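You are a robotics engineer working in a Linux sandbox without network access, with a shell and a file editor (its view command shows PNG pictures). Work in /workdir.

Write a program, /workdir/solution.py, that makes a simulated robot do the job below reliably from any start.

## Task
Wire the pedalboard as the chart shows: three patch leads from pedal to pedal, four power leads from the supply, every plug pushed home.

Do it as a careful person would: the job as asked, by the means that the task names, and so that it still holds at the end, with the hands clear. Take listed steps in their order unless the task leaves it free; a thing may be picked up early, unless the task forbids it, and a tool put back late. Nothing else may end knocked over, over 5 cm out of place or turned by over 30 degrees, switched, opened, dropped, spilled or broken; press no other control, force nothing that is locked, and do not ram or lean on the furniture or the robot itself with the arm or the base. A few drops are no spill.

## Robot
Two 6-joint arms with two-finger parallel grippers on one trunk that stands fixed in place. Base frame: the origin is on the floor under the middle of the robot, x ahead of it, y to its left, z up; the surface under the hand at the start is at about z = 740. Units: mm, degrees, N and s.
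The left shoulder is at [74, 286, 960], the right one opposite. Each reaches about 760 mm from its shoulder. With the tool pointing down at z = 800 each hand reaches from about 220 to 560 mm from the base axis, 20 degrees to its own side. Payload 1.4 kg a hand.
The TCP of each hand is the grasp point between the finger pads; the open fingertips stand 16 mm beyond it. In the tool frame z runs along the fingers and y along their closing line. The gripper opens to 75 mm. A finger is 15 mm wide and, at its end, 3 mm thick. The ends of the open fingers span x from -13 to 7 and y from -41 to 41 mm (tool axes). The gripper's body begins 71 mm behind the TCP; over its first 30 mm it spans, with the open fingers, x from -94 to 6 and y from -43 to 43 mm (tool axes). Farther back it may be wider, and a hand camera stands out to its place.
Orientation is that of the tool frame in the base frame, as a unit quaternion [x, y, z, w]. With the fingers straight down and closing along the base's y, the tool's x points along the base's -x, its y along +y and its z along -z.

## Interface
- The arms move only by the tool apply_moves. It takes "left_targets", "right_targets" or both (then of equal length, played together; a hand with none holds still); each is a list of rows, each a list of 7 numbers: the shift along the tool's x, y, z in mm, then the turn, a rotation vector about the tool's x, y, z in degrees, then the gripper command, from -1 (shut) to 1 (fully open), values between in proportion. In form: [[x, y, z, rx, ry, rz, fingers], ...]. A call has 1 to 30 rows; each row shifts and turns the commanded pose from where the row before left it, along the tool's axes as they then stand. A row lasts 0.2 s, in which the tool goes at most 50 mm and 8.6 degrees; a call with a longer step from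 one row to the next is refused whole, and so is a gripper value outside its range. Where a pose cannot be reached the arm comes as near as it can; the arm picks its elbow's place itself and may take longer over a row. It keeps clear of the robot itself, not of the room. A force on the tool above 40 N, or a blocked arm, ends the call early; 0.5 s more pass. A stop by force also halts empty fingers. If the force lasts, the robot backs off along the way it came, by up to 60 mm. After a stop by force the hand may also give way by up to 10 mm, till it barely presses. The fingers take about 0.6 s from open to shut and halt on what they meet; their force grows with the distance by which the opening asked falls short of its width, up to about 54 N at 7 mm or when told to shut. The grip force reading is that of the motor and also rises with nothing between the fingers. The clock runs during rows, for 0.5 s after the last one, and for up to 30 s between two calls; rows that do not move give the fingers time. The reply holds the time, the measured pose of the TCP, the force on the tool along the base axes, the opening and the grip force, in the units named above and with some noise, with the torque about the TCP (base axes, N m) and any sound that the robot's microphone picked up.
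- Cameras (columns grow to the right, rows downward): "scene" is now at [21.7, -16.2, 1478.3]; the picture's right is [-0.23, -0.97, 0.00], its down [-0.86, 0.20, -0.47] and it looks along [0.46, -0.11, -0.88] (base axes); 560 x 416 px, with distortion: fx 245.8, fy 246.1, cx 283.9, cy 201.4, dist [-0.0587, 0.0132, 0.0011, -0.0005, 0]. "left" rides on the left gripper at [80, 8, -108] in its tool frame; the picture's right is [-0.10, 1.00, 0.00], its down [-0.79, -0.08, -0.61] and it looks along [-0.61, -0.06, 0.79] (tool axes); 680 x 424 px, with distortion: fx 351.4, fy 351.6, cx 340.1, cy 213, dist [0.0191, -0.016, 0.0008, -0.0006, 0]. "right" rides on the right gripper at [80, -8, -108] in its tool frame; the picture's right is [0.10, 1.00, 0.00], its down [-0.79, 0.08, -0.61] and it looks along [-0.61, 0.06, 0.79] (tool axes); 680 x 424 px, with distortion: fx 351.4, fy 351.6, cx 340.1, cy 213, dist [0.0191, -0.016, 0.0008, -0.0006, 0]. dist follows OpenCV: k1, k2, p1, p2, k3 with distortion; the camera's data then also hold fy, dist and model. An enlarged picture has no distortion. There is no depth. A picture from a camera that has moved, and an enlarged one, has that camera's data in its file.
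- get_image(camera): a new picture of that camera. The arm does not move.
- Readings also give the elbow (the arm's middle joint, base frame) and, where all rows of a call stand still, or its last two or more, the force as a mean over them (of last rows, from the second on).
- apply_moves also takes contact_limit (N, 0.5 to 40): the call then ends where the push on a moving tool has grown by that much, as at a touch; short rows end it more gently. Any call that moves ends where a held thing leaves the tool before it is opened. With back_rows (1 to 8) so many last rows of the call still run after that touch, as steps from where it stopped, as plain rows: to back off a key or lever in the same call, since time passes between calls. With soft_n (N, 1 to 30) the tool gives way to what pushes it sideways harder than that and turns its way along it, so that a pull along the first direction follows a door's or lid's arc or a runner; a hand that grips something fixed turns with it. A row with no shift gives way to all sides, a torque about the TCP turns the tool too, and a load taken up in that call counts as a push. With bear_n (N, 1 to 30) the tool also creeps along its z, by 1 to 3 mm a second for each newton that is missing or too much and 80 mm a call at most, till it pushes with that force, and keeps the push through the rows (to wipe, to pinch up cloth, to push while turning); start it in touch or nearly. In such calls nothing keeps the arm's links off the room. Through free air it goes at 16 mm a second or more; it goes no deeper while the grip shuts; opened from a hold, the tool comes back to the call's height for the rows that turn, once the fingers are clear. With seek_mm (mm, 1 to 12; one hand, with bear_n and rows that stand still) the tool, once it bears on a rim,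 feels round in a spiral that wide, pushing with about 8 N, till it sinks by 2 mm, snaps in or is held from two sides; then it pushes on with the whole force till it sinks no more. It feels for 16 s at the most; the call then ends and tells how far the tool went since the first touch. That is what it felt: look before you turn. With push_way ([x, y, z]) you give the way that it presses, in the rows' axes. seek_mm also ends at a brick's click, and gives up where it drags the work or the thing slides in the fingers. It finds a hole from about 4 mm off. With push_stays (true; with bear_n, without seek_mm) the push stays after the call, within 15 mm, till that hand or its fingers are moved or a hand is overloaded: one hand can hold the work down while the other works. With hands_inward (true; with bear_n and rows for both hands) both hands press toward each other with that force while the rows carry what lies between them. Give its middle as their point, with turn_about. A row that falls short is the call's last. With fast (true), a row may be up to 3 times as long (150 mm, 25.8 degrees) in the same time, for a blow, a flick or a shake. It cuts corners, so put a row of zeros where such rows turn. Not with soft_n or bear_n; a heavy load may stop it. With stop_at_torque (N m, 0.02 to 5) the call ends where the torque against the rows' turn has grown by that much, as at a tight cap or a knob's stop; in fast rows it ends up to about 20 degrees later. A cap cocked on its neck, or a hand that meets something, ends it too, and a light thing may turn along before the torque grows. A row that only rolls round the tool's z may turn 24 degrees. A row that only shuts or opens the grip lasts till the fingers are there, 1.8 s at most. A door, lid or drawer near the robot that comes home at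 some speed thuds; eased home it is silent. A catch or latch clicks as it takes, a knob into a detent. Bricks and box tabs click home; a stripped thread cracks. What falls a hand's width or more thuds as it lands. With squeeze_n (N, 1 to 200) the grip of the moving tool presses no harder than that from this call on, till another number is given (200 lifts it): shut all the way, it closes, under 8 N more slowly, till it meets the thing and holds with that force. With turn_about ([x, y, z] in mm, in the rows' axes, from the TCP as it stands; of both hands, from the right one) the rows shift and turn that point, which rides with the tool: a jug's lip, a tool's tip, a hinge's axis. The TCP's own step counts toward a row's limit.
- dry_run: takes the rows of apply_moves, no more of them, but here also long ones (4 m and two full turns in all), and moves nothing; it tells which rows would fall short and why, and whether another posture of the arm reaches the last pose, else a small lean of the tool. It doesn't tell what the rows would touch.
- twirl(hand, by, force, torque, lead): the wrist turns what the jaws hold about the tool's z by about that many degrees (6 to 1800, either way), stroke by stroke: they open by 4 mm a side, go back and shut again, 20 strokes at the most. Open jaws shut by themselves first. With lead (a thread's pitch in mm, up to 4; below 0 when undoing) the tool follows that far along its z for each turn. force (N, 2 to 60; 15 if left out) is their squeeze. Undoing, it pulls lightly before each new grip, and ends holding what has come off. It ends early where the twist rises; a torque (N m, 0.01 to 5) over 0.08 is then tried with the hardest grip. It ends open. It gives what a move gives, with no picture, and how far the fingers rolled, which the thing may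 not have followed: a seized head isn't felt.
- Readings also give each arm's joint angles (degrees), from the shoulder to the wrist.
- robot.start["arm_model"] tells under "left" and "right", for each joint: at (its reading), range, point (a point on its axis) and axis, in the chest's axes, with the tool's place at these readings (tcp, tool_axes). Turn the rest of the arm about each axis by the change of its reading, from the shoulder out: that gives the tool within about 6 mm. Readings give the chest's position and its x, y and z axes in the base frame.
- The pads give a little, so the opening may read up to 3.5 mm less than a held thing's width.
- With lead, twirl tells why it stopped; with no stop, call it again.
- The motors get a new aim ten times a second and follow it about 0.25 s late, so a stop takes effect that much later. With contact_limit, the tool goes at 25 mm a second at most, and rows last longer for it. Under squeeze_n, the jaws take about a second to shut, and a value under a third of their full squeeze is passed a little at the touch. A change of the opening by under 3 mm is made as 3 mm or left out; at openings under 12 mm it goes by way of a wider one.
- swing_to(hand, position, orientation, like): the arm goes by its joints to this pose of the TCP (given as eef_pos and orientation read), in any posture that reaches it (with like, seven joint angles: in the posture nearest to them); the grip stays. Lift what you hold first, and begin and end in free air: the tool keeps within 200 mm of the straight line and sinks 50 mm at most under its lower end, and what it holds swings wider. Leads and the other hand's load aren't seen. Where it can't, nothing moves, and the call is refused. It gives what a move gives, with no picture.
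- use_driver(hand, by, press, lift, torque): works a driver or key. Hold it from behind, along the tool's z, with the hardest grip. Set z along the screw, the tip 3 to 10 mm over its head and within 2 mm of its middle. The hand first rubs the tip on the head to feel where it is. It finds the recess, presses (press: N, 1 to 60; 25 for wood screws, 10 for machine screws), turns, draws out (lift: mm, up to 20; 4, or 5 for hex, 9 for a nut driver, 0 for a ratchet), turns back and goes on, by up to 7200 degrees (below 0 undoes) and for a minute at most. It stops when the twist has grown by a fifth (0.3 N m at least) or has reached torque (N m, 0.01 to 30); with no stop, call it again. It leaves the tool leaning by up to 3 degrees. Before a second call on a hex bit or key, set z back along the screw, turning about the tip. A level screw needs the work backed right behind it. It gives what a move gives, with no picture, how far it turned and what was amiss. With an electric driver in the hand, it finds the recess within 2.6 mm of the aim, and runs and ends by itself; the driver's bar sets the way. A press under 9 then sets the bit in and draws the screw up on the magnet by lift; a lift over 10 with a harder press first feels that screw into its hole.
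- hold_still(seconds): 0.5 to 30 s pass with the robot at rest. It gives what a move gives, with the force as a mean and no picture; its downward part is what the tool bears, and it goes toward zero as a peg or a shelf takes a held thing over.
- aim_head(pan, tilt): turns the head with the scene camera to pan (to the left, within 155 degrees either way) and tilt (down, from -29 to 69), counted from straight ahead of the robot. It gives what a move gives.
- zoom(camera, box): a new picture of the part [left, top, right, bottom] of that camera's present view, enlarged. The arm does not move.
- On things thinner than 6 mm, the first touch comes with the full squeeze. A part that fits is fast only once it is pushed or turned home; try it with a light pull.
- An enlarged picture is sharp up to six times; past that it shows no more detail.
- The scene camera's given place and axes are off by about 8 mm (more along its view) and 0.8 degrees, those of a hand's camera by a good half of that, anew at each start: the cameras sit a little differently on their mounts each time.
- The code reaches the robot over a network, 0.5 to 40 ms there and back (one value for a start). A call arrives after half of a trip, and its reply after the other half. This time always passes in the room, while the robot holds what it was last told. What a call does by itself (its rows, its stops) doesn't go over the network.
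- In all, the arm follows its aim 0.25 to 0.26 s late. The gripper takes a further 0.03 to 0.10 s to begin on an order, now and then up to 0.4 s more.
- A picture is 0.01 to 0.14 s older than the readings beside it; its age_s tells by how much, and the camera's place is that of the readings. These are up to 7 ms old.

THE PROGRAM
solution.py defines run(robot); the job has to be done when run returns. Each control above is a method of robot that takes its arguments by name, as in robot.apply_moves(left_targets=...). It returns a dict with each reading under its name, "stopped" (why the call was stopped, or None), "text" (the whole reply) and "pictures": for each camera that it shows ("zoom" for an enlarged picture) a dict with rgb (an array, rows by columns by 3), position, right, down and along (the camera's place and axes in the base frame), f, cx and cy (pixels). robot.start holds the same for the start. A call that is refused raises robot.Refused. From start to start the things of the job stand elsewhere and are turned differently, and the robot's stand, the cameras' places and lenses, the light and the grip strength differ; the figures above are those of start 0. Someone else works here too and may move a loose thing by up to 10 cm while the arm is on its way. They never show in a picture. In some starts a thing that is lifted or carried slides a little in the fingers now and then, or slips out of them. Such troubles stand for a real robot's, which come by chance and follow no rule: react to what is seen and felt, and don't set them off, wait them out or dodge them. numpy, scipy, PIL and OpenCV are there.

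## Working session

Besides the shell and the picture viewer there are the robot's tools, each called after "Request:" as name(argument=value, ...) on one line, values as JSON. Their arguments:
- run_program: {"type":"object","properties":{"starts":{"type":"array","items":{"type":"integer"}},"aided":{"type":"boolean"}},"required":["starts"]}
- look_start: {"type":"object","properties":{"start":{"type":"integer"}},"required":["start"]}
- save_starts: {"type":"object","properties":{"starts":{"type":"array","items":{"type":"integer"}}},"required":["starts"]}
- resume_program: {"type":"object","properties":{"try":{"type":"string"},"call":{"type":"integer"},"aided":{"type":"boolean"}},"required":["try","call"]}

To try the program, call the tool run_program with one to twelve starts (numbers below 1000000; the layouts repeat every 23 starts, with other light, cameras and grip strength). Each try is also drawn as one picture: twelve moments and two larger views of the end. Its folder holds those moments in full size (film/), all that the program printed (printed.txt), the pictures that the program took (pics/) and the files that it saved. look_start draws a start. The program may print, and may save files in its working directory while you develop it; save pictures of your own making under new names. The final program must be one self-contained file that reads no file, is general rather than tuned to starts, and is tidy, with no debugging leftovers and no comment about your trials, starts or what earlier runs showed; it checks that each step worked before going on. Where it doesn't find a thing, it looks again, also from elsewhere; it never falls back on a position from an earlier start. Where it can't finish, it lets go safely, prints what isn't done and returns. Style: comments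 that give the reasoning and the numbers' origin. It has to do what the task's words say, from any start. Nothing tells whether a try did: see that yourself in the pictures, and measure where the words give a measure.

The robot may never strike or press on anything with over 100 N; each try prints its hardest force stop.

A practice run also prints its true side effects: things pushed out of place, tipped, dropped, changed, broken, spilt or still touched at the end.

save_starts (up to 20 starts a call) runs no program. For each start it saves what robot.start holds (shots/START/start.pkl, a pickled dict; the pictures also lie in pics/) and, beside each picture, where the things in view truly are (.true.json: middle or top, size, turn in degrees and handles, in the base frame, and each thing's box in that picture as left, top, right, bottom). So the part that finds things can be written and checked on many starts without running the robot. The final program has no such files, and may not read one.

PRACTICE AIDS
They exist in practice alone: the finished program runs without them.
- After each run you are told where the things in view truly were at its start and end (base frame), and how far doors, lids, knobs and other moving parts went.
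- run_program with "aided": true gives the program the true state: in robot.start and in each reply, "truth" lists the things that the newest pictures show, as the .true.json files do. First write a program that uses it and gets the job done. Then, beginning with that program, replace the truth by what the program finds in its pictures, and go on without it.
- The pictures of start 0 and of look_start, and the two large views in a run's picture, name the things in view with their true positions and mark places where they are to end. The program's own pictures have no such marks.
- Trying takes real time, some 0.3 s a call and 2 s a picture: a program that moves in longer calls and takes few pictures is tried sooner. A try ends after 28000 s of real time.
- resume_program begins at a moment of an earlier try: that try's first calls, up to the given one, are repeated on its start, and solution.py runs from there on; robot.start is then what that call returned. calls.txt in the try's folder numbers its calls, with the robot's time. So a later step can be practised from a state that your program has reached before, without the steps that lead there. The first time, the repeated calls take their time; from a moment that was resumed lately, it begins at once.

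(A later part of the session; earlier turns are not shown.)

```bash
cd /workdir; cat dev/p1.py
```

```text
"""Wires the pedalboard: first the three patch leads, then the four power leads.

The lettering on the pedals ties the three cameras and both arms to the board. The scene camera
finds the leads; a hand camera then measures one plug, on the table and again between the fingers,
and the hand pushes it into its socket until it snaps. After each plug the table is looked over
anew, so a plug that has slipped, rolled or been moved is simply taken from where it now lies.

Lengths are mm, angles degrees, forces N. Unless said otherwise places are in the board's frame:
origin in the middle of the row of sockets, x into the sockets, y to the left, z up. A heading is
the way a pin or a hand points, seen from above; 0 is into the sockets.
"""
from collections import namedtuple
import copy

import cv2
import numpy as np
from PIL import Image, ImageDraw, ImageFont
from scipy.spatial.transform import Rotation
import dbg  #DBG

# ---------------------------------------------------------------------------------------------
# The job and its things. Sizes are measured on the parts in enlarged pictures.

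PEDALS = {'DRIVE': 243., 'PHASE': 137., 'DELAY': -137., 'REVERB': -243.}   # y of their middles
JACKS = {'IN': 31., '9V': 0., 'OUT': -31.}                                  # y from a pedal's middle
SOCKETS = {f'{pedal} {jack}': y + dy for pedal, y in PEDALS.items() for jack, dy in JACKS.items()}
SOCKETS.update({f'supply {n}': 75. - 30 * n for n in (1, 2, 3, 4)})
TOP = 23.05          # the tops of the pedals and of the supply
TABLE = -41.
SOCKET_HEIGHT = 781.  # base frame: the surface at 740, less TABLE

# The chart behind the board, each line with the colour of the lead that is cut to its length.
Line = namedtuple('Line', 'colour left right')
CHART = [Line('orange', 'DRIVE OUT', 'PHASE IN'), Line('blue', 'PHASE OUT', 'DELAY IN'),
         Line('orange', 'DELAY OUT', 'REVERB IN'),
         Line('black', 'DRIVE 9V', 'supply 1'), Line('white', 'PHASE 9V', 'supply 2'),
         Line('white', 'supply 3', 'DELAY 9V'), Line('black', 'supply 4', 'REVERB 9V')]

# A plug is a pin, an eight-sided body and a strain relief. The pads take it `grip` behind the
# body's front: far enough back for the fingers to stay 3 mm off the pedal when it is home.
Kind = namedtuple('Kind', 'width body relief pin grip')
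PATCH = Kind(13., 28., 8., 30., 16.5)
POWER = Kind(10., 21., 9., 9.5, 14.)
KIND = {'orange': PATCH, 'blue': PATCH, 'white': POWER, 'black': POWER}
TAKES = {socket: KIND[line.colour] for line in CHART for socket in line[1:]}
CABLE = {'orange': 150., 'blue': 312., 'white': 189., 'black': 281.}      # from relief to relief

Plug = namedtuple('Plug', 'middle heading score')     # middle of the body; score 1.2 if all is seen
Lead = namedtuple('Lead', 'colour plugs socket course')   # loose plugs; the socket that holds the rest


class Miss(Exception):
    """A step didn't work. The job goes on from a fresh look at the table."""


# ---------------------------------------------------------------------------------------------
# Geometry. All of it takes stacks of values as well as single ones.

RAD = np.pi / 180
EX, EY, EZ = np.eye(3)


def norm(v):
    return np.linalg.norm(v, axis=-1)


def wrap(angle):
    return (angle + 180) % 360 - 180


def ramp(x, low, high):
    return np.clip((x - low) / (high - low), 0, 1)


def towards(heading):
    return np.stack([np.cos(heading * RAD), np.sin(heading * RAD), np.zeros(np.shape(heading))], -1)


def bearing(v):
    return np.arctan2(v[..., 1], v[..., 0]) / RAD


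def rotm(v):
    """Rotation vector (radians) to matrix."""
    v = np.array(v, float)
    return Rotation.from_rotvec(v.reshape(-1, 3)).as_matrix().reshape(v.shape[:-1] + (3, 3))


def rotv(R):
    return Rotation.from_matrix(np.array(R).reshape(-1, 3, 3)).as_rotvec().reshape(R.shape[:-1])


def about(axis, angle):
    return rotm(np.multiply.outer(angle, axis) * RAD)


def back(R):
    return np.swapaxes(R, -1, -2)


def apply(R, v):
    return (R @ np.asarray(v)[..., None])[..., 0]


def posture(heading, tilt=30., roll=0.):
    """Tool axes. Tilted by 30 degrees the fingers' slanting front edge stands nearly upright, clear
    of the pedals, and the hand camera sees plug and socket together."""
    return about(EZ, heading) @ about(EX, roll) @ about(EY, -tilt) @ np.diag([-1., 1, -1])


def heading_of(R):
    return bearing(np.cross(R[..., 1], EZ))


def corners(xs, ys, zs):
    return np.array([(x, y, z) for x in xs for y in ys for z in zs], float)


# ---------------------------------------------------------------------------------------------
# Pictures, and where a camera stands as told by the board's lettering.

def pick(image, px):
    """The image's values at any array of (column, row)."""
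    flat = np.float32(px).reshape(-1, 2)
    block = np.zeros((len(flat) // 1000 + 1, 1000, 2), np.float32)   # remap wants a plane of places
    block.reshape(-1, 2)[:len(flat)] = flat
    out = cv2.remap(image, block, None, cv2.INTER_LINEAR, borderMode=cv2.BORDER_REPLICATE)
    return out.reshape(-1, *image.shape[2:])[:len(flat)].reshape(px.shape[:-1] + image.shape[2:])


class View:
    """A picture with its lens, and the camera's place p and axes R in the frame of the moment."""

    def __init__(self, reply):
        picture, = reply['pictures'].values()
        self.rgb = picture['rgb']
        self.size = np.array(self.rgb.shape[1::-1])
        self.f = np.array([picture['f'], picture.get('fy', picture['f'])])
        self.centre = np.array([picture['cx'], picture['cy']])
        self.dist = np.array(picture.get('dist', np.zeros(5)), float)
        self.p = np.array(picture['position'], float)
        self.R = rotm(rotv(np.array([picture['right'], picture['down'], picture['along']]).T))

    def at(self, p, R):
        view = copy.copy(self)
        view.p, view.R = p, R
        return view

    def project(self, X):
        X = (X - self.p) @ self.R
        x, y = (np.clip(X[..., i] / np.maximum(X[..., 2], 1e-3), -1.7, 1.7) for i in (0, 1))
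        if self.dist.any():
            k1, k2, p1, p2, k3 = self.dist
            r = x * x + y * y
            x, y = x * k + 2 * p1 * x * y + p2 * (r + 2 * x * x), y * k + p1 * (r + 2 * y * y) + 2 * p2 * x * y
        return np.stack([x, y], -1) * self.f + self.centre

    def shows(self, X, border=0):
        px = self.project(X)
        return ((px > border) & (px < self.size - 1 - border)).all(-1)

    def colours(self, X):
        return pick(self.rgb, self.project(X))

    def drop(self, X, z):
        """X, moved along the line of sight to the height z."""
        return self.p + (X - self.p) * ((z - self.p[2]) / (X[..., 2] - self.p[2]))[..., None]

    def box(self, X):
        px = self.project(X)
        low = np.clip(px.min(0), 0, self.size - 20)
        return [*map(float, low), *map(float, np.clip(px.max(0), low + 20, self.size))]


FINE = 3    # pixels per mm of the marks' patterns
Mark = namedtuple('Mark', 'middle right down pattern channel small')


def lettering(text, width, height):
    sheet = Image.new('L', (900, 160))
    pen = ImageDraw.Draw(sheet)
    pen.text((20, 20), text, 255, ImageFont.load_default(100), stroke_width=2)
    if text == '1':     # the supply's 1 has a foot, that of the built-in font has none
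        left, _, right, bottom = sheet.getbbox()
        pen.rectangle((left, bottom - 11, right + 16, bottom - 1), 255)
    size = round(width * FINE), round(height * FINE)
    ink = cv2.resize(np.float32(sheet.crop(sheet.getbbox())), size, interpolation=cv2.INTER_AREA)
    return cv2.GaussianBlur(np.pad(ink, 2 * FINE), (0, 0), 1.)


def socket_ring(radius, face):
    r = np.hypot(*np.mgrid[-7 * FINE:7 * FINE + 1, -7 * FINE:7 * FINE + 1]) / FINE
    return cv2.GaussianBlur(np.float32(np.where(r < radius, 0, np.where(r < radius + .7, 150, face))), (0, 0), 1.)


def board_marks():
    """All that is printed on the board, and its sockets, each with the colour channel that shows
    it best against its paint: red, yellow (with black letters), green, violet and black."""
    marks = []

    def add(middle, right, down, pattern, channel, small=False):
        marks.append(Mark(np.array(middle, float), right, down, pattern, np.float32(channel), small))

    for name, dy, height, ink, paint in (('DRIVE', -.2, 15.8, EY, EX), ('PHASE', -.3, 14, -EX, EX),
                                         ('DELAY', .6, 14.8, EX, EY), ('REVERB', -.1, 11.7, EY, EZ)):
        add((75.6, PEDALS[name] + dy, TOP), EY, EX, lettering(name, 67.5, height), ink)
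        for jack, w, h, on_top, radius in (('IN', 12.6, 10, 1.06, 3.6), ('9V', 16.2, 10, 1.06, 3.15),
                                           ('OUT', 23.3, 8.2, 1, 3.6)):
            y = SOCKETS[f'{name} {jack}']
            add((0, y, 14.75), -EY, -EZ, lettering(jack, w, h), ink)
            add((9.1, y, TOP), -EY, -EX, lettering(jack, w * on_top, h * on_top), ink)
            add((-.4, y, 0), -EY, -EZ, socket_ring(radius, 200), paint, True)
    grey = .3, .4, .3
    for n in '1234':
        y = SOCKETS[f'supply {n}']
        add((0, y, 14.75), -EY, -EZ, lettering(n, 7.7 if n == '4' else 6.9, 10), grey)
        add((10.6, y + .2, TOP), -EY, -EX, lettering(n, 11 if n == '4' else 9.8, 14.2), grey)
        add((-.4, y, 0), -EY, -EZ, socket_ring(3.15, 15), grey, True)
    add((39.6, -.6, TOP), -EY, -EX, lettering('9 V SUPPLY', 88, 11.2), grey)
    return marks


MARKS = board_marks()


def find_marks(view, reach):
    """The marks that show within `reach` mm of where the view expects them: their places on the
    board, and the points in their planes where they seem to be."""
    def vertex(before, at, after):
        return .5 * (before - after) / min(before - 2 * at + after, -1e-9)

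    found = []
    for mark in MARKS:
        sight = (mark.middle - view.p) / norm(mark.middle - view.p)
        facing = sight @ np.cross(mark.right, mark.down) > .2
        # The rings are alike and 30 mm apart, so a wide search would mix them up.
        if not facing or not view.shows(mark.middle, -reach) or (mark.small and reach > 15):
            continue
        m = int(reach * FINE)
        h, w = mark.pattern.shape
        i, j = np.mgrid[-m:h + m, -m:w + m]
        X = mark.middle + ((j - (w - 1) / 2)[..., None] * mark.right + (i - (h - 1) / 2)[..., None] * mark.down) / FINE
        match = cv2.matchTemplate(view.colours(X).astype(np.float32) @ mark.channel, mark.pattern, cv2.TM_CCOEFF_NORMED)
        i, j = np.unravel_index(match.argmax(), match.shape)
        if match[i, j] > .62 and 0 < i < 2 * m and 0 < j < 2 * m and view.shows(X[i:i + h:h - 1, j:j + w:w - 1]).all():
            shift = ((j - m + vertex(*match[i, j - 1:j + 2])) * mark.right
                     + (i - m + vertex(*match[i - 1:i + 2, j])) * mark.down)
            found.append((mark.middle, mark.middle + shift / FINE))
    return np.array(found).reshape(-1, 2, 3).transpose(1, 0, 2)


def resect(view, spread, turn, reaches):
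    """Moves the view to where the marks fit, from within about `spread` mm and `turn` degrees.
    Gives the new view, how many marks agree, and the information matrix of its shift and turn."""
    given, prior = view, np.diag(np.repeat([spread, turn * RAD], 3) ** -2.)
    for reach in reaches:
        X, seen = find_marks(view, reach)
        if len(X) < 3:
            return given, 0, None
        px = view.project(seen)
        for slack in np.r_[np.geomspace(2 * reach, 1, 10), 1, 1]:    # wrong matches lose weight by and by
            now = view.project(X)
            slopes = np.stack([(view.project(X - .01 * e) - now) / .01 for e in np.eye(3)]
                              + [(view.project(X - 1e-4 * np.cross(e, X - view.p)) - now) / 1e-4 for e in np.eye(3)], -1)
            # A mark is good to 0.2 pixels and to the 0.12 mm of its measured place.
            noise = np.hypot(.2, .12 * view.f[0] / ((X - view.p) @ view.R[:, 2]))[:, None]
            error, slopes = (px - now) / noise, slopes / noise[..., None]
            weight = (1 + (norm(error) / (2.5 * slack)) ** 2) ** -2 / slack ** 2
            info = np.einsum('n,nia,nib->ab', weight, slopes, slopes)
            pull = prior @ np.r_[given.p - view.p, rotv(given.R @ view.R.T)]
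            step = np.linalg.solve(info + prior, np.einsum('n,nia,ni->a', weight, slopes, error) + pull)
            view = view.at(view.p + step[:3], rotm(step[3:]) @ view.R)
    return view, (norm(error) < 3).sum(), info


def board_shift(views, reach):
    """How the board has slid on the table, seen by cameras whose places are known: (shift, turn),
    or None if too few marks agree."""
    X, seen = [], []
    for view in views:
        a, b = find_marks(view, reach)
        X.append(a[:, :2] @ [1, 1j])
        seen.append(view.drop(b, a[:, 2])[:, :2] @ [1, 1j])
    X, seen = np.concatenate(X), np.concatenate(seen)
    if len(X) < 6:
        return None
    error = np.abs(seen - X)
    for slack in np.geomspace(reach, .4, 8):
        weight = (1 + (error / slack) ** 2) ** -2
        a, b = weight @ X / weight.sum(), weight @ seen / weight.sum()
        turn = np.angle(weight @ ((seen - b) * np.conj(X - a)))
        shift = b - a * np.exp(1j * turn)
        error = np.abs(seen - shift - X * np.exp(1j * turn))
    return (np.array([shift.real, shift.imag, 0]), turn / RAD) if (error < .8).sum() >= 6 else None


def find_board(view):
    """The board's origin and axes in the base frame, roughly, from the row of four painted tops;
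    and the share of that paint which is seen."""
    x, y = np.mgrid[250:900:4, -600:600:4]
    tops = np.dstack([x, y, np.full(x.shape, SOCKET_HEIGHT + TOP)])
    hsv = cv2.cvtColor(view.colours(tops), cv2.COLOR_RGB2HSV_FULL).astype(float)
    paints = [cv2.blur(np.float32((np.abs(wrap(hsv[..., 0] * 360 / 256 - hue)) < within) & (hsv[..., 1] > vivid)), (22, 28))
              for hue, within, vivid in ((0, 14, 110), (46, 14, 110), (132, 35, 70), (262, 28, 70))]
    best = -1, None, None
    for turn in np.arange(-40., 41):
        c, s, _ = towards(turn) / 4
        share = sum(cv2.warpAffine(paint, np.array([[1, 0, -dy * c], [0, 1, dy * s]]), paint.shape[::-1])
                    for paint, dy in zip(paints, PEDALS.values())) / 4
        i = np.unravel_index(share.argmax(), share.shape)
        if share[i] > best[0]:
            best = share[i], tops[i], about(EZ, turn)
    share, middle, axes = best
    return middle - axes @ [52, 0, TOP], axes, share


# ---------------------------------------------------------------------------------------------
# Finding plugs and cables.

class Plan:
    """A piece of the table as from straight above, a pixel a mm, at the height of a lying plug's
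    axis; with a mask (0 to 1) for each colour of lead."""
    HEIGHT = TABLE + 5.5

    def __init__(self, views, low, high):
        self.low = np.round(low[:2])
        x, y = np.mgrid[self.low[0]:high[0], self.low[1]:high[1]]
        X = np.dstack([x, y, np.full(x.shape, self.HEIGHT)])
        self.rgb = views[0].colours(X)
        for view in views[1:]:
            self.rgb = np.where(view.shows(X, 2)[..., None], view.colours(X), self.rgb)
        # Colours are taken as log ratios to the ground around, which removes light, cast and
        # shade. On the grey table orange is 1.5 redder than blue, blue is -1.1, white is 0.45
        # lighter and black 1.1 darker; the ramps reach about halfway there.
        ground = np.log(cv2.medianBlur(self.rgb, 45) + np.float32(4))
        ratio = np.log(self.rgb + np.float32(4)) - ground
        tone, warmth, level = ratio.mean(2), ratio[..., 0] - ratio[..., 2], ground.mean(2)
        plain = ramp(np.abs(warmth), .6, .35)
        dark_ground = np.minimum(level - np.percentile(level, 65) + .35, 0)   # grey isn't white there
        self.masks = {'orange': ramp(warmth, .5, 1), 'blue': ramp(-warmth, .35, .75),
                      'white': ramp(tone + dark_ground, .08, .3) * plain, 'black': ramp(-tone, .35, .8) * plain}
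        hue = ground[..., 0] - ground[..., 2]
        self.off_table = cv2.blur(np.float32((dark_ground < -.1) | (np.abs(hue - np.median(hue)) > .25)), (41, 41))
        self.ridges = {colour: cv2.GaussianBlur(mask, (0, 0), .8) for colour, mask in self.masks.items()}

    def read(self, image, X):
        return pick(image, (X[..., :2] - self.low)[..., ::-1])

    def plugs(self, colour):
        """Whatever may be a plug of this colour, the best first. A body is full of the colour and
        has none beside it or ahead; a cable goes on from its rear."""
        kind, mask = KIND[colour], self.masks[colour]
        l, w = kind.body / 2, kind.width / 2
        spots, weights = [], []
        for start, end, across, weight in ((1 - l, l - 1, np.linspace(1 - w, w - 1, 4), 1),
                                           (-l, l, (-w - 3.5, -w - 1.5, w + 1.5, w + 3.5), -.6),
                                           (l + 1.5, l + 5, (.5 - w, 1.5 - w, w - 1.5, w - .5), -.4),
                                           (-l - 10, -l - 5, (-w - .5, w + .5), -.2),
                                           (-l - 12, -l - 1, (0,), .2)):
            spots.append(corners(np.linspace(start, end, int((end - start) / 3) + 2), across, (0,)))
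            weights += [weight / len(spots[-1])] * len(spots[-1])
        spots = np.concatenate(spots)

        def fit(X, heading):
            return self.read(mask, X[..., None, :] + spots @ back(about(EZ, heading))) @ weights

        X = np.argwhere(cv2.blur(mask, (7, 7))[::2, ::2] > .72) * 2 + self.low
        X, headings = np.c_[X, np.full(len(X), self.HEIGHT)], np.arange(0., 360, 10)
        scores, guesses = fit(X[:, None], headings), []
        while scores.size and scores.max() > .55 and len(guesses) < 30:
            i, j = np.unravel_index(scores.argmax(), scores.shape)
            near = np.mgrid[-2:2.1:.5, -2:2.1:.5, -9:9.1:1.5].reshape(3, -1).T
            score = fit(X[i] + near * [1, 1, 0], headings[j] + near[:, 2])
            best = np.average(near, 0, np.exp((score - score.max()) / .015))
            plug = Plug(X[i] + best * [1, 1, 0], wrap(headings[j] + best[2]), score.max())
            scores[np.ix_(norm(X - plug.middle) < kind.width, np.abs(wrap(headings - plug.heading)) < 120)] = 0
            # Front and rear look much alike; 30 mm of cable tell them apart.
            gaps = self.follow(colour, root(kind, plug), plug.heading + 180, 30)[-1].cost[0]
            guesses.append((plug.score - .03 * gaps, plug))
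        plugs = []
        for worth, plug in sorted(guesses, key=lambda guess: -guess[0]):
            offsets = [np.abs((plug.middle - other.middle) @ about(EZ, other.heading)) for other in plugs]
            if worth > .5 and not any(along < kind.body and across < .7 * kind.width for along, across, _ in offsets):
                plugs.append(plug)
        return plugs

    Step = namedtuple('Step', 'place heading cost parent')

    def follow(self, colour, place, heading, length):
        """The 400 cheapest ways that a cable may take from here, in steps of 3 mm. Bends and steps
        off its colour cost, so it runs straight on under or across another cable."""
        turns = np.arange(-12., 13, 4)
        steps = [self.Step(np.array([place]), np.array([heading]), np.zeros(1), np.zeros(1, int))]
        for _ in range(int(length / 3)):
            last = steps[-1]
            parent, turn = np.repeat(np.arange(len(last.cost)), len(turns)), np.tile(turns, len(last.cost))
            heading = last.heading[parent] + turn
            place = last.place[parent] + 3 * towards(heading)
            cost = last.cost[parent] + (turn / 20) ** 2 + ramp(self.read(self.ridges[colour], place), .85, .1)
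            order = np.argsort(cost)
            alike = np.round(np.c_[place[:, :2] / 1.2, heading % 360 / 8]) @ [1e6, 1e2, 1]
            keep = order[np.sort(np.unique(alike[order], return_index=True)[1])][:400]
            steps.append(self.Step(place[keep], heading[keep], cost[keep], parent[keep]))
        return steps

    @staticmethod
    def join(steps, colour, plug):
        """What it costs to take this plug for the far end of the cable in `steps`, and its course.
        A true lead costs under 10, or some 30 where much of it is hidden."""
        end = root(KIND[colour], plug)
        costs = [step.cost + (norm(step.place - end) / 2.5) ** 2 + (wrap(step.heading - plug.heading) / 20) ** 2
                 + ((3 * n - CABLE[colour]) / 15) ** 2 for n, step in enumerate(steps)]
        n = int(np.argmin([cost.min() for cost in costs]))
        i, course = costs[n].argmin(), []
        for step in steps[n::-1]:
            course.append(step.place[i])
            i = step.parent[i]
        return costs[n].min() + 30 * max(1.05 - plug.score, 0), np.array(course[::-1])


def root(kind, plug):
    """Where the cable leaves a plug."""
    return plug.middle - towards(plug.heading) * (kind.body / 2 + kind.relief - 2)


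def body_edges(kind):
    """The 24 edges of a plug's body (x along the pin), and the normals of the two faces at each."""
    def around(angles):
        return np.roll(towards(angles), 1, -1)

    angles = np.arange(8) * 45.
    corner = around(angles + 22.5) * kind.width / 2 / np.cos(22.5 * RAD)
    following, half, cap, face = np.roll(corner, -1, 0), EX * kind.body / 2, np.tile(EX, (8, 1)), around(angles + 45)
    ends = np.stack([np.r_[corner + half, corner + half, corner - half],
                     np.r_[corner - half, following + half, following - half]], 1)
    return ends, np.stack([np.r_[around(angles), cap, -cap], np.r_[face, face, face]], 1)


def fit_plug(view, kind, middle, axes, spread, turn):
    """Fits the body's edges to an enlarged picture; its known size gives the distance. `spread` is
    how far it may be off (lengthwise in the picture, across, along the sight) and `turn` how far
    turned (roll, pitch, yaw). Gives its middle and axes, and the edges' mean strength."""
    edges, normals = body_edges(kind)
    sight = (middle - view.p) / norm(middle - view.p)
    across = np.cross(sight, axes[:, 0]) / norm(np.cross(sight, axes[:, 0]))
    ways = np.array([np.cross(across, sight), across, sight])
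    sigma = np.r_[spread, np.array(turn) * RAD]
    scale = view.f[0] / ((middle - view.p) @ view.R[:, 2])        # pixels per mm
    image = cv2.GaussianBlur(np.log(view.rgb + np.float32(25)), (0, 0), max(.04 * scale, .6))
    # This filter answers to a step and not to a slope, so soft shadows don't draw the fit.
    sharp = np.float32([.25, .25, 0, -.75, -.75, 0, .75, .75, 0, -.25, -.25])[:, None]
    n, cell = 90, .1 * scale                                      # each edge is sought 9 mm around
    grid = np.mgrid[-n:n + 1, -n:n + 1].transpose(1, 2, 0) * cell
    rng = np.random.default_rng(0)

    def pose(u):
        x = u * sigma
        return middle + x[:, :3] @ ways, axes @ rotm(x[:, 3:] * [0, 1, 1]) @ rotm(x[:, 3:] * EX)

    def strength(u, maps):
        p, R = pose(u)
        off = view.project(p[:, None] + pieces.mean(1) @ back(R)) - centres
        at = np.clip(np.einsum('sab,nsb->nsa', frames, off) / cell, -n, n) + n
        at[..., 0] += np.arange(len(pieces)) * (2 * n + 1)
        return pick(maps, at[..., ::-1]) @ weights / weights.sum()

    best = np.zeros((1, 6))
    for width, reaches in ((1., (6, 4, 3, 2, 1, 0)), (.25, (3, 2, 1, 0))):
        (p,), (R,) = pose(best)
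        seen = (np.einsum('ei,efi->ef', (view.p - p) @ R - edges[:, 0], normals) > 0).any(1)
        pieces = np.array([(a + (b - a) * i / parts, a + (b - a) * (i + 1) / parts) for a, b in edges[seen]
                           for parts in [3 if a[0] != b[0] else 1] for i in range(parts)])
        px = view.project(p + pieces @ R.T)
        centres, lengths = px.mean(1), norm(px[:, 1] - px[:, 0]) + 1e-6
        along = (px[:, 1] - px[:, 0]) / lengths[:, None]
        frames = np.stack([along[:, ::-1] * [1, -1], along], 1)
        weights = lengths * np.where(pieces[:, 0, 0] != pieces[:, 1, 0], .6, 1)
        # For each piece of edge, a map of how strongly an edge of its length and slant shows.
        maps = np.concatenate([np.log1p(norm(cv2.filter2D(cv2.blur(
            pick(image, centre + grid @ frame), (2 * int(.4 * length / cell) + 1, 1)), -1, sharp)) / .03)
            for centre, frame, length in zip(centres, frames, lengths)])
        u = best + width * np.r_[np.zeros((1, 6)), rng.normal(size=(int(12000 * width), 6))]
        for reach in reaches:     # breed the best poses, on edges that are widened less and less
            widened = cv2.dilate(maps, np.ones((2 * reach + 1, 1)))
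            widened = cv2.GaussianBlur(widened, (1, 0), 0, sigmaY=.5 + reach / 2) if reach else maps
            jitter = np.minimum(.03 * (1 + reach) / (sigma * [1, 1, .2, 5, 12, 12]), .5)
            for _ in range(3):
                top = u[np.argsort(.012 * (u ** 2).sum(1) - strength(u, widened))[:30 + 30 * reach]]
                a, b, c = top[rng.integers(len(top), size=(3, 500 + 300 * reach))]
                u = np.r_[top, a + rng.uniform(0, .6, (len(a), 1)) * (b - c) + jitter * rng.normal(size=a.shape)]
        best = top[:5].mean(0)[None]
    (p,), (R,) = pose(best)
    dbg.fit(view, kind, middle, axes, spread, turn, p, R, strength(best, maps)[0])  #DBG
    return p, R, strength(best, maps)[0]


def find_finger(views, outline):
    """The shift that lays a finger's outline (pixels, clockwise) on an edge from dark to light. The
    fingers are what stays dark in the pictures from all places."""
    px, out = [], []
    for a, b in zip(outline, outline[1:]):
        px += [*np.linspace(a, b, 14)[1:-1]]
        out += [(b - a)[::-1] * [1, -1] / norm(b - a)] * 12
    light = np.minimum(np.max([view.rgb.mean(2) / np.median(view.rgb) for view in views], 0), 1.1).astype(np.float32)
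    best = np.zeros(2)
    for reach, step, probe in ((36, 1.5, 2), (2, .1, 1)):
        shifts = best + np.mgrid[-reach:reach:step, -reach:reach:step].reshape(2, -1).T
        outside, inside = (pick(light, shifts[:, None] + px + side * np.array(out)) for side in (probe, -probe))
        best = shifts[np.tanh((outside - inside) * probe ** 2).mean(1).argmax()]
    return best
```

```bash
cd /workdir; cat dev/p2.py
```

```text
# ---------------------------------------------------------------------------------------------
# An arm: where it truly is, and how to bring it somewhere.

class Arm:
    JOINTS = [0, 1, 3, 4, 5, 6]       # of the seven readings; the third joint is fixed
    # The joints give way like springs; these figures come from the readings under known loads.
    STIFFNESS = np.array([80, 80, 80, 10, 10, 10]) * RAD    # N m per degree, from aim to reading
    FLEX = np.array([0, 0, 0, .3, .7, 0])                   # degrees per N m that no reading shows
    FRICTION = np.array([.12, .25, .25, .3, .22, .15])      # degrees by which a joint stops short, at least
    PLAY = np.array([.12, .02, .01, .01, .04, .03])         # backlash, degrees either way
    # What differs from start to start, with its spread: the six joints' zeros, the camera's shift
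    # and turn on its mount, the arm's shift and turn against the board, and the wrist's two flexes.
    SPREAD = np.r_[1, .8, .8, 2.5, 2.5, 3, [4.5] * 3, [.4] * 3, [12] * 3, .3, .4, 1.5, .15, .4]

    def __init__(self, robot, board, name):
        self.robot, self.board, self.name = robot, board, name
        self.side = 1 if name == 'left' else -1
        model, chest = robot.start['arm_model'][name], np.array(robot.start['chest position'])
        self.zero, self.limits, points, axes = (np.array(model[key])[self.JOINTS] for key in ('at', 'range', 'point', 'axis'))
        self.points, self.axes = points + chest, axes / norm(axes)[:, None]
        self.tcp, self.tool = model['tcp'] + chest, rotm(rotv(np.array(model['tool_axes']).T))
        self.errors, self.doubt = np.zeros(20), np.diag(self.SPREAD ** 2)
        self.errors[18:] = .3, .9
        self.q, self.play = self.zero, np.zeros(6)
        self.read(robot.start)
        self.commanded, self.aim, self.width = self.reading, self.q, 75.
        self.snaps = 0

    def read(self, reply):
        self.reply = reply
        self.reading = (np.array(reply[self.name + '_eef_pos'], float),
                        Rotation.from_quat(reply[self.name + '_orientation']).as_matrix())
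        q = np.array(reply[self.name + '_joint angles'])[self.JOINTS]
        p, _, points, axes = self.chain(q)      # the joints read to 0.1 degrees only; the TCP's reading is finer
        slopes = np.cross(axes, p - points) * RAD
        q = q + slopes @ np.linalg.solve(slopes.T @ slopes + 5 * np.eye(3), self.reading[0] - p)
        self.q, self.play = q, np.clip(self.play - (q - self.q), -self.PLAY, self.PLAY)
        self.opening = reply[self.name + '_gripper_width']

    def chain(self, q):
        """As the robot reckons it, in the base frame: TCP, tool axes, the joints' points and axes."""
        turns = rotm(self.axes * ((q - self.zero) * RAD)[..., None])
        R, shift, points, axes = np.broadcast_to(np.eye(3), q.shape[:-1] + (3, 3)), 0, [], []
        for i in range(6):
            points.append(R @ self.points[i] + shift)
            axes.append(R @ self.axes[i])
            R = R @ turns[..., i, :, :]
            shift = points[-1] - R @ self.points[i]
        return R @ self.tcp + shift, R @ self.tool, np.stack(points, -2), np.stack(axes, -2)

    def load(self, q):
        """The torque (N m) of the hand's 1.3 kg on the fourth and fifth joints."""
        _, R, points, axes = self.chain(q)
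        centre = (.35 * points[..., 4, :] + .95 * points[..., 5, :] + 30 * R[..., 2]) / 1.3
        return (np.cross(centre[..., None, :] - points[..., 3:5, :], -1.3 * 9.81e-3 * EZ) * axes[..., 3:5, :]).sum(-1)

    def model(self, q):
        """The same as `chain`, but as it truly is, and in the board's frame."""
        true = q + self.errors[:6]
        true[..., 3:5] += self.load(q) * self.errors[18:]
        p, R, points, axes = self.chain(true)
        turn = self.board.turn.T @ rotm(self.errors[15:18] * RAD) @ self.board.axes.T
        shift = (self.errors[12:15] - self.board.shift) @ self.board.turn - turn @ self.board.origin
        return p @ turn.T + shift, turn @ R, points @ turn.T + shift, axes @ turn.T

    def pose(self, pushing=False):
        """Where the tool is."""
        flex = self.FLEX * self.STIFFNESS * (self.aim - self.q) if pushing else 0
        return self.model(self.q + self.play - flex)[:2]

    def solve(self, p, R, q=None):
        """Joint angles for tool poses, and the degrees left to the nearest limit (-99: out of reach)."""
        p = np.broadcast_to(p, np.broadcast_shapes(np.shape(p), R.shape[:-1]))
        if q is None:
            azimuth = bearing(p - self.model(self.q)[2][0])
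            q = np.stack(np.broadcast_arrays(-self.side * azimuth, 30, 100, 40, 90,
                                             self.side * wrap(heading_of(R) - azimuth)), -1)
        q = np.array(np.broadcast_to(q, p.shape[:-1] + (6,)), float)
        for _ in range(16):
            at, Q, points, axes = self.model(q)
            error = np.concatenate([p - at, 200 * rotv(R @ back(Q))], -1)    # a turn counts at 200 mm
            if norm(error).max() < .03:
                break
            slopes = np.concatenate([np.cross(axes, at[..., None, :] - points), 200 * axes], -1)
            step = np.linalg.solve(slopes @ back(slopes) + 25 * np.eye(6), slopes @ error[..., None])[..., 0] / RAD
            q += step / np.maximum(np.abs(step).max(-1, keepdims=True) / 20, 1)
            q[..., 2] = np.maximum(q[..., 2], 5)      # the elbow stays bent the one way
        return q, np.where(norm(error) < .5, self.margin(q), -99)

    def margin(self, q):
        return np.minimum(q - self.limits[:, 0], self.limits[:, 1] - q).min(-1)

    # Seeing. Each picture of the board corrects the errors, as in a Kalman filter.

    def picture(self, box=None):
        """A picture whose camera pose is the one given with it, in the tool's frame."""
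        view = View(self.robot.zoom(camera=self.name, box=box) if box else self.robot.get_image(camera=self.name))
        R = self.chain(self.q)[1]
        return view.at((view.p - self.reading[0]) @ R, R.T @ view.R)

    def in_tool(self, picture, errors=None):
        errors = self.errors if errors is None else errors
        turn = rotm(errors[9:12] * RAD)
        return picture.at(turn @ picture.p + errors[6:9], turn @ picture.R)

    def in_room(self, picture):
        (p, R), view = self.pose(), self.in_tool(picture)
        return view.at(p + R @ view.p, R @ view.R)

    def zoom(self, X):
        """An enlarged picture round points of the tool's frame."""
        return self.picture(self.in_tool(self.wide).box(X))

    def slopes(self, view):
        """How each of the errors shifts and turns the camera."""
        def turning(axes, pivots):
            return np.hstack([np.cross(axes, view.p - pivots), axes]) * RAD

        def shifting(axes):
            return np.hstack([axes, 0 * axes])

        p, R, points, axes = self.model(self.q)
        joints, first = turning(axes, points), self.board.turn
        return np.vstack([joints, shifting(R.T), turning(R.T, p), shifting(first),
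                          turning(first, (self.errors[12:15] - self.board.shift) @ first),
                          joints[3:5] * self.load(self.q)[:, None]]).T

    def learn(self, misfit, noise):
        """One update of the filter. `misfit` gives measured minus expected, and the latter's slopes."""
        before = self.errors
        for _ in range(4):
            error, slopes = misfit()
            gain = self.doubt @ slopes.T @ np.linalg.inv(slopes @ self.doubt @ slopes.T + noise)
            self.errors = before + gain @ (error + slopes @ (self.errors - before))
        self.doubt = self.doubt - gain @ slopes @ self.doubt

    def look(self):
        """A whole picture, placed by the model; and placed by the board's marks (None if too few show)."""
        self.wide = self.picture()
        view = self.in_room(self.wide)
        noise = np.diag(np.repeat([.35, .1 * RAD], 3) ** 2)       # what the model leaves unexplained
        doubt = np.diag(self.slopes(view) @ self.doubt @ self.slopes(view).T + noise)
        spread, turn = np.sqrt(doubt[:3].sum()), np.sqrt(doubt[3:].sum()) / RAD
        seen, marks, info = resect(view, spread, turn, (32, 10, 3) if turn > 1 else (8, 3))
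        if marks < (10 if turn > 1 else 5):
            dbg.log('  no marks', self.name, marks)  #DBG
            return view, None

        def misfit():
            now = self.in_room(self.wide)
            return np.r_[seen.p - now.p, rotv(seen.R @ now.R.T)], self.slopes(now)

        noise = noise + np.linalg.inv(info + np.diag([.01] * 3 + [100] * 3))
        error, slopes = misfit()
        e0 = error  #DBG
        chi = error @ np.linalg.solve(slopes @ self.doubt @ slopes.T + noise, error)  #DBG
        if error @ np.linalg.solve(slopes @ self.doubt @ slopes.T + noise, error) < 100:    # else the board has moved
            self.learn(misfit, noise)
        dbg.log('  look', self.name, marks, e0[:3], e0[3:] / RAD, 'res', misfit()[0][:3], round(chi))  #DBG
        return self.in_room(self.wide), seen

    def learn_fingertips(self, pictures):
        """The board shows where the camera is, the wide open fingers how it sits on the hand."""
        right = np.array([(-27, 37.5, -10), (-7, 37.5, 16), (5, 37.5, 16), (5, 40.3, 16), (4.9, 44.1, -8)])
        fingers = np.array([right, right[::-1] * [1, -1, 1]])

        def middles(errors):
            return self.in_tool(self.wide, errors).project(fingers).mean(1).ravel()

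        def misfit():
            shifts = [find_finger(pictures, outline) for outline in self.in_tool(self.wide).project(fingers)]
            moved = np.array([middles(self.errors + .01 * e) for e in np.eye(20)])
            return np.ravel(shifts), (moved - middles(self.errors)).T / .01

        before = self.errors, self.doubt
        e0 = misfit()[0]  #DBG
        self.learn(misfit, .5 ** 2 * np.eye(4))
        dbg.log('  tips', self.name, e0, misfit()[0], before[0][6:12], self.errors[6:12])  #DBG
        if norm(misfit()[0]) < 1.5 and np.abs(self.errors[9:12]).max() < 1.5:
            return True
        self.errors, self.doubt = before      # no place of the camera explains both fingers
        return False

    # Moving. Moves are planned in joint angles, so the arm's aim is known at all times.

    def rows(self, qs):
        rows, (p, R) = [], self.commanded
        for p1, R1 in zip(*self.chain(np.array(qs))[:2]):
            turn = rotv(R.T @ R1)
            n = int(max(norm(p1 - p) / 49, norm(turn) / RAD / 8.5)) + 1      # a row's limits
            rows += [[*(p1 - p) @ R @ rotm(turn * i / n) / n, *turn / n / RAD, self.width / 37.5 - 1] for i in range(n)]
            p, R = p1, R1
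        return np.array(rows).tolist(), (p, R)

    def send(self, qs):
        rows, end = self.rows(qs)
        for i in range(0, len(rows), 30):
            self.read(self.robot.apply_moves(**{self.name + '_targets': rows[i:i + 30]}))
            dbg.reply(self.reply)  #DBG
            self.snaps += 'snap' in self.reply['text']
            if self.reply['stopped']:
                self.commanded, self.aim = self.reading, self.q
                if 'measured one' not in self.reply['text']:
                    self.regain()
                raise Miss(self.reply['stopped'])
        self.commanded, self.aim = end, qs[-1]

    def regain(self):
        """Sets the commanded pose to where the hand is, after a move that ended elsewhere."""
        here, q = self.reading, self.q
        try:
            self.read(self.robot.swing_to(hand=self.name, position=self.reply[self.name + '_eef_pos'],
                                          orientation=self.reply[self.name + '_orientation'],
                                          like=self.reply[self.name + '_joint angles']))
        except self.robot.Refused as why:
            print(f'{self.name} arm: {why}')
        self.commanded, self.aim = here, q

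    def arc(self, q0, q1, step=40):
        """From one posture to another by the joints."""
        (p0, p1), _, _, _ = self.model(np.array([q0, q1]))
        n = int(max(1.15 * norm(p1 - p0) / step, np.abs(q1 - q0).max() / 6)) + 1
        return list(np.linspace(q0, q1, n + 1)[1:])

    def line(self, q0, p1, R1, step=25):
        """From a posture to a pose in a straight line; by the joints where that would leave their range."""
        q1, margin = self.solve(p1, R1)
        if margin < 0:
            raise Miss(f'out of the {self.name} arm\'s reach')
        p0, R0 = self.model(q0)[:2]
        turn = wrap(heading_of(R1) - heading_of(R0))
        turn += 360 * np.round((self.turn(q0, q1) - turn) / 360)
        rest = rotv(R0.T @ about(EZ, -turn) @ R1)
        n = int(max(norm(p1 - p0) / step, (abs(turn) + norm(rest) / RAD) / 6)) + 1
        t = np.arange(1, n + 1)[:, None] / n
        qs, margins = self.solve(p0 + t * (p1 - p0), about(EZ, turn * t[:, 0]) @ R0 @ rotm(rest * t), q0 + t * (q1 - q0))
        return list(qs) if margins.min() >= 0 else self.arc(q0, q1, step)

    def turn(self, q0, q1):
        """About how far, and which way round, the hand turns between two postures."""
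        return self.side * ((q1 - q0)[..., 5] - (q1 - q0)[..., 0])

    def route(self, *poses, swing=False):
        qs = self.arc(self.aim, self.solve(*poses[0])[0]) if swing else self.line(self.aim, *poses[0])
        for pose in poses[1:]:
            qs += self.line(qs[-1], *pose)
        return qs + qs[-1:]

    def go(self, *poses, swing=False):
        """Through these poses in free air; with `swing`, by the joints to the first."""
        self.send(self.route(*poses, swing=swing))
        if np.abs(self.aim - self.q).max() > 5:       # friction and a trailing lead explain 1 or 2
            dbg.log('  short', self.aim - self.q, self.reply['text'][:300])  #DBG
            self.regain()
            raise Miss(f'the {self.name} arm did not get where it was sent')

    def nudge(self, p, R):
        """A short move that makes up for friction and backlash. A joint that goes on the same way
        will lag as it does now; one that turns back will lag on the other side."""
        short = self.solve(p, R, self.q)[0] - self.q - self.play
        way, lag = np.tanh(short / .1), self.aim - self.q
        slack = np.maximum(self.FRICTION - np.sign(short) * lag, 0) + self.PLAY + np.sign(short) * self.play
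        aim = self.aim + short + way * slack
        self.send(self.arc(self.aim, aim, 10) + [aim])

    def settle(self, p, R, within, tries):
        """Brings the tool exactly to a pose close by. Gives what is left of the way."""
        for _ in range(tries):
            at, Q = self.pose()
            dbg.log('     settle', p - at, rotv(R @ Q.T) / RAD)  #DBG
            if norm(p - at) < within and norm(rotv(R @ Q.T)) < RAD:
                break
            self.nudge(p, R)
        return p - self.pose()[0]

    def pressing(self, p, R, point, force):
        """The aim with which the tool stands in this pose and presses on `point` with this force.
        The wrist is so soft that a plain push of 12 N would tip the hand by 20 degrees; so each
        joint is aimed beyond its place by just what its share of the force needs."""
        q = self.solve(p, R, self.q)[0]
        points, axes = self.model(q)[2:]
        return q + np.cross(axes, point - points) @ force / 1000 * (1 / self.STIFFNESS + self.FLEX)

    def grip(self, width):
        self.width = width
        self.send([self.aim] * 3)
```

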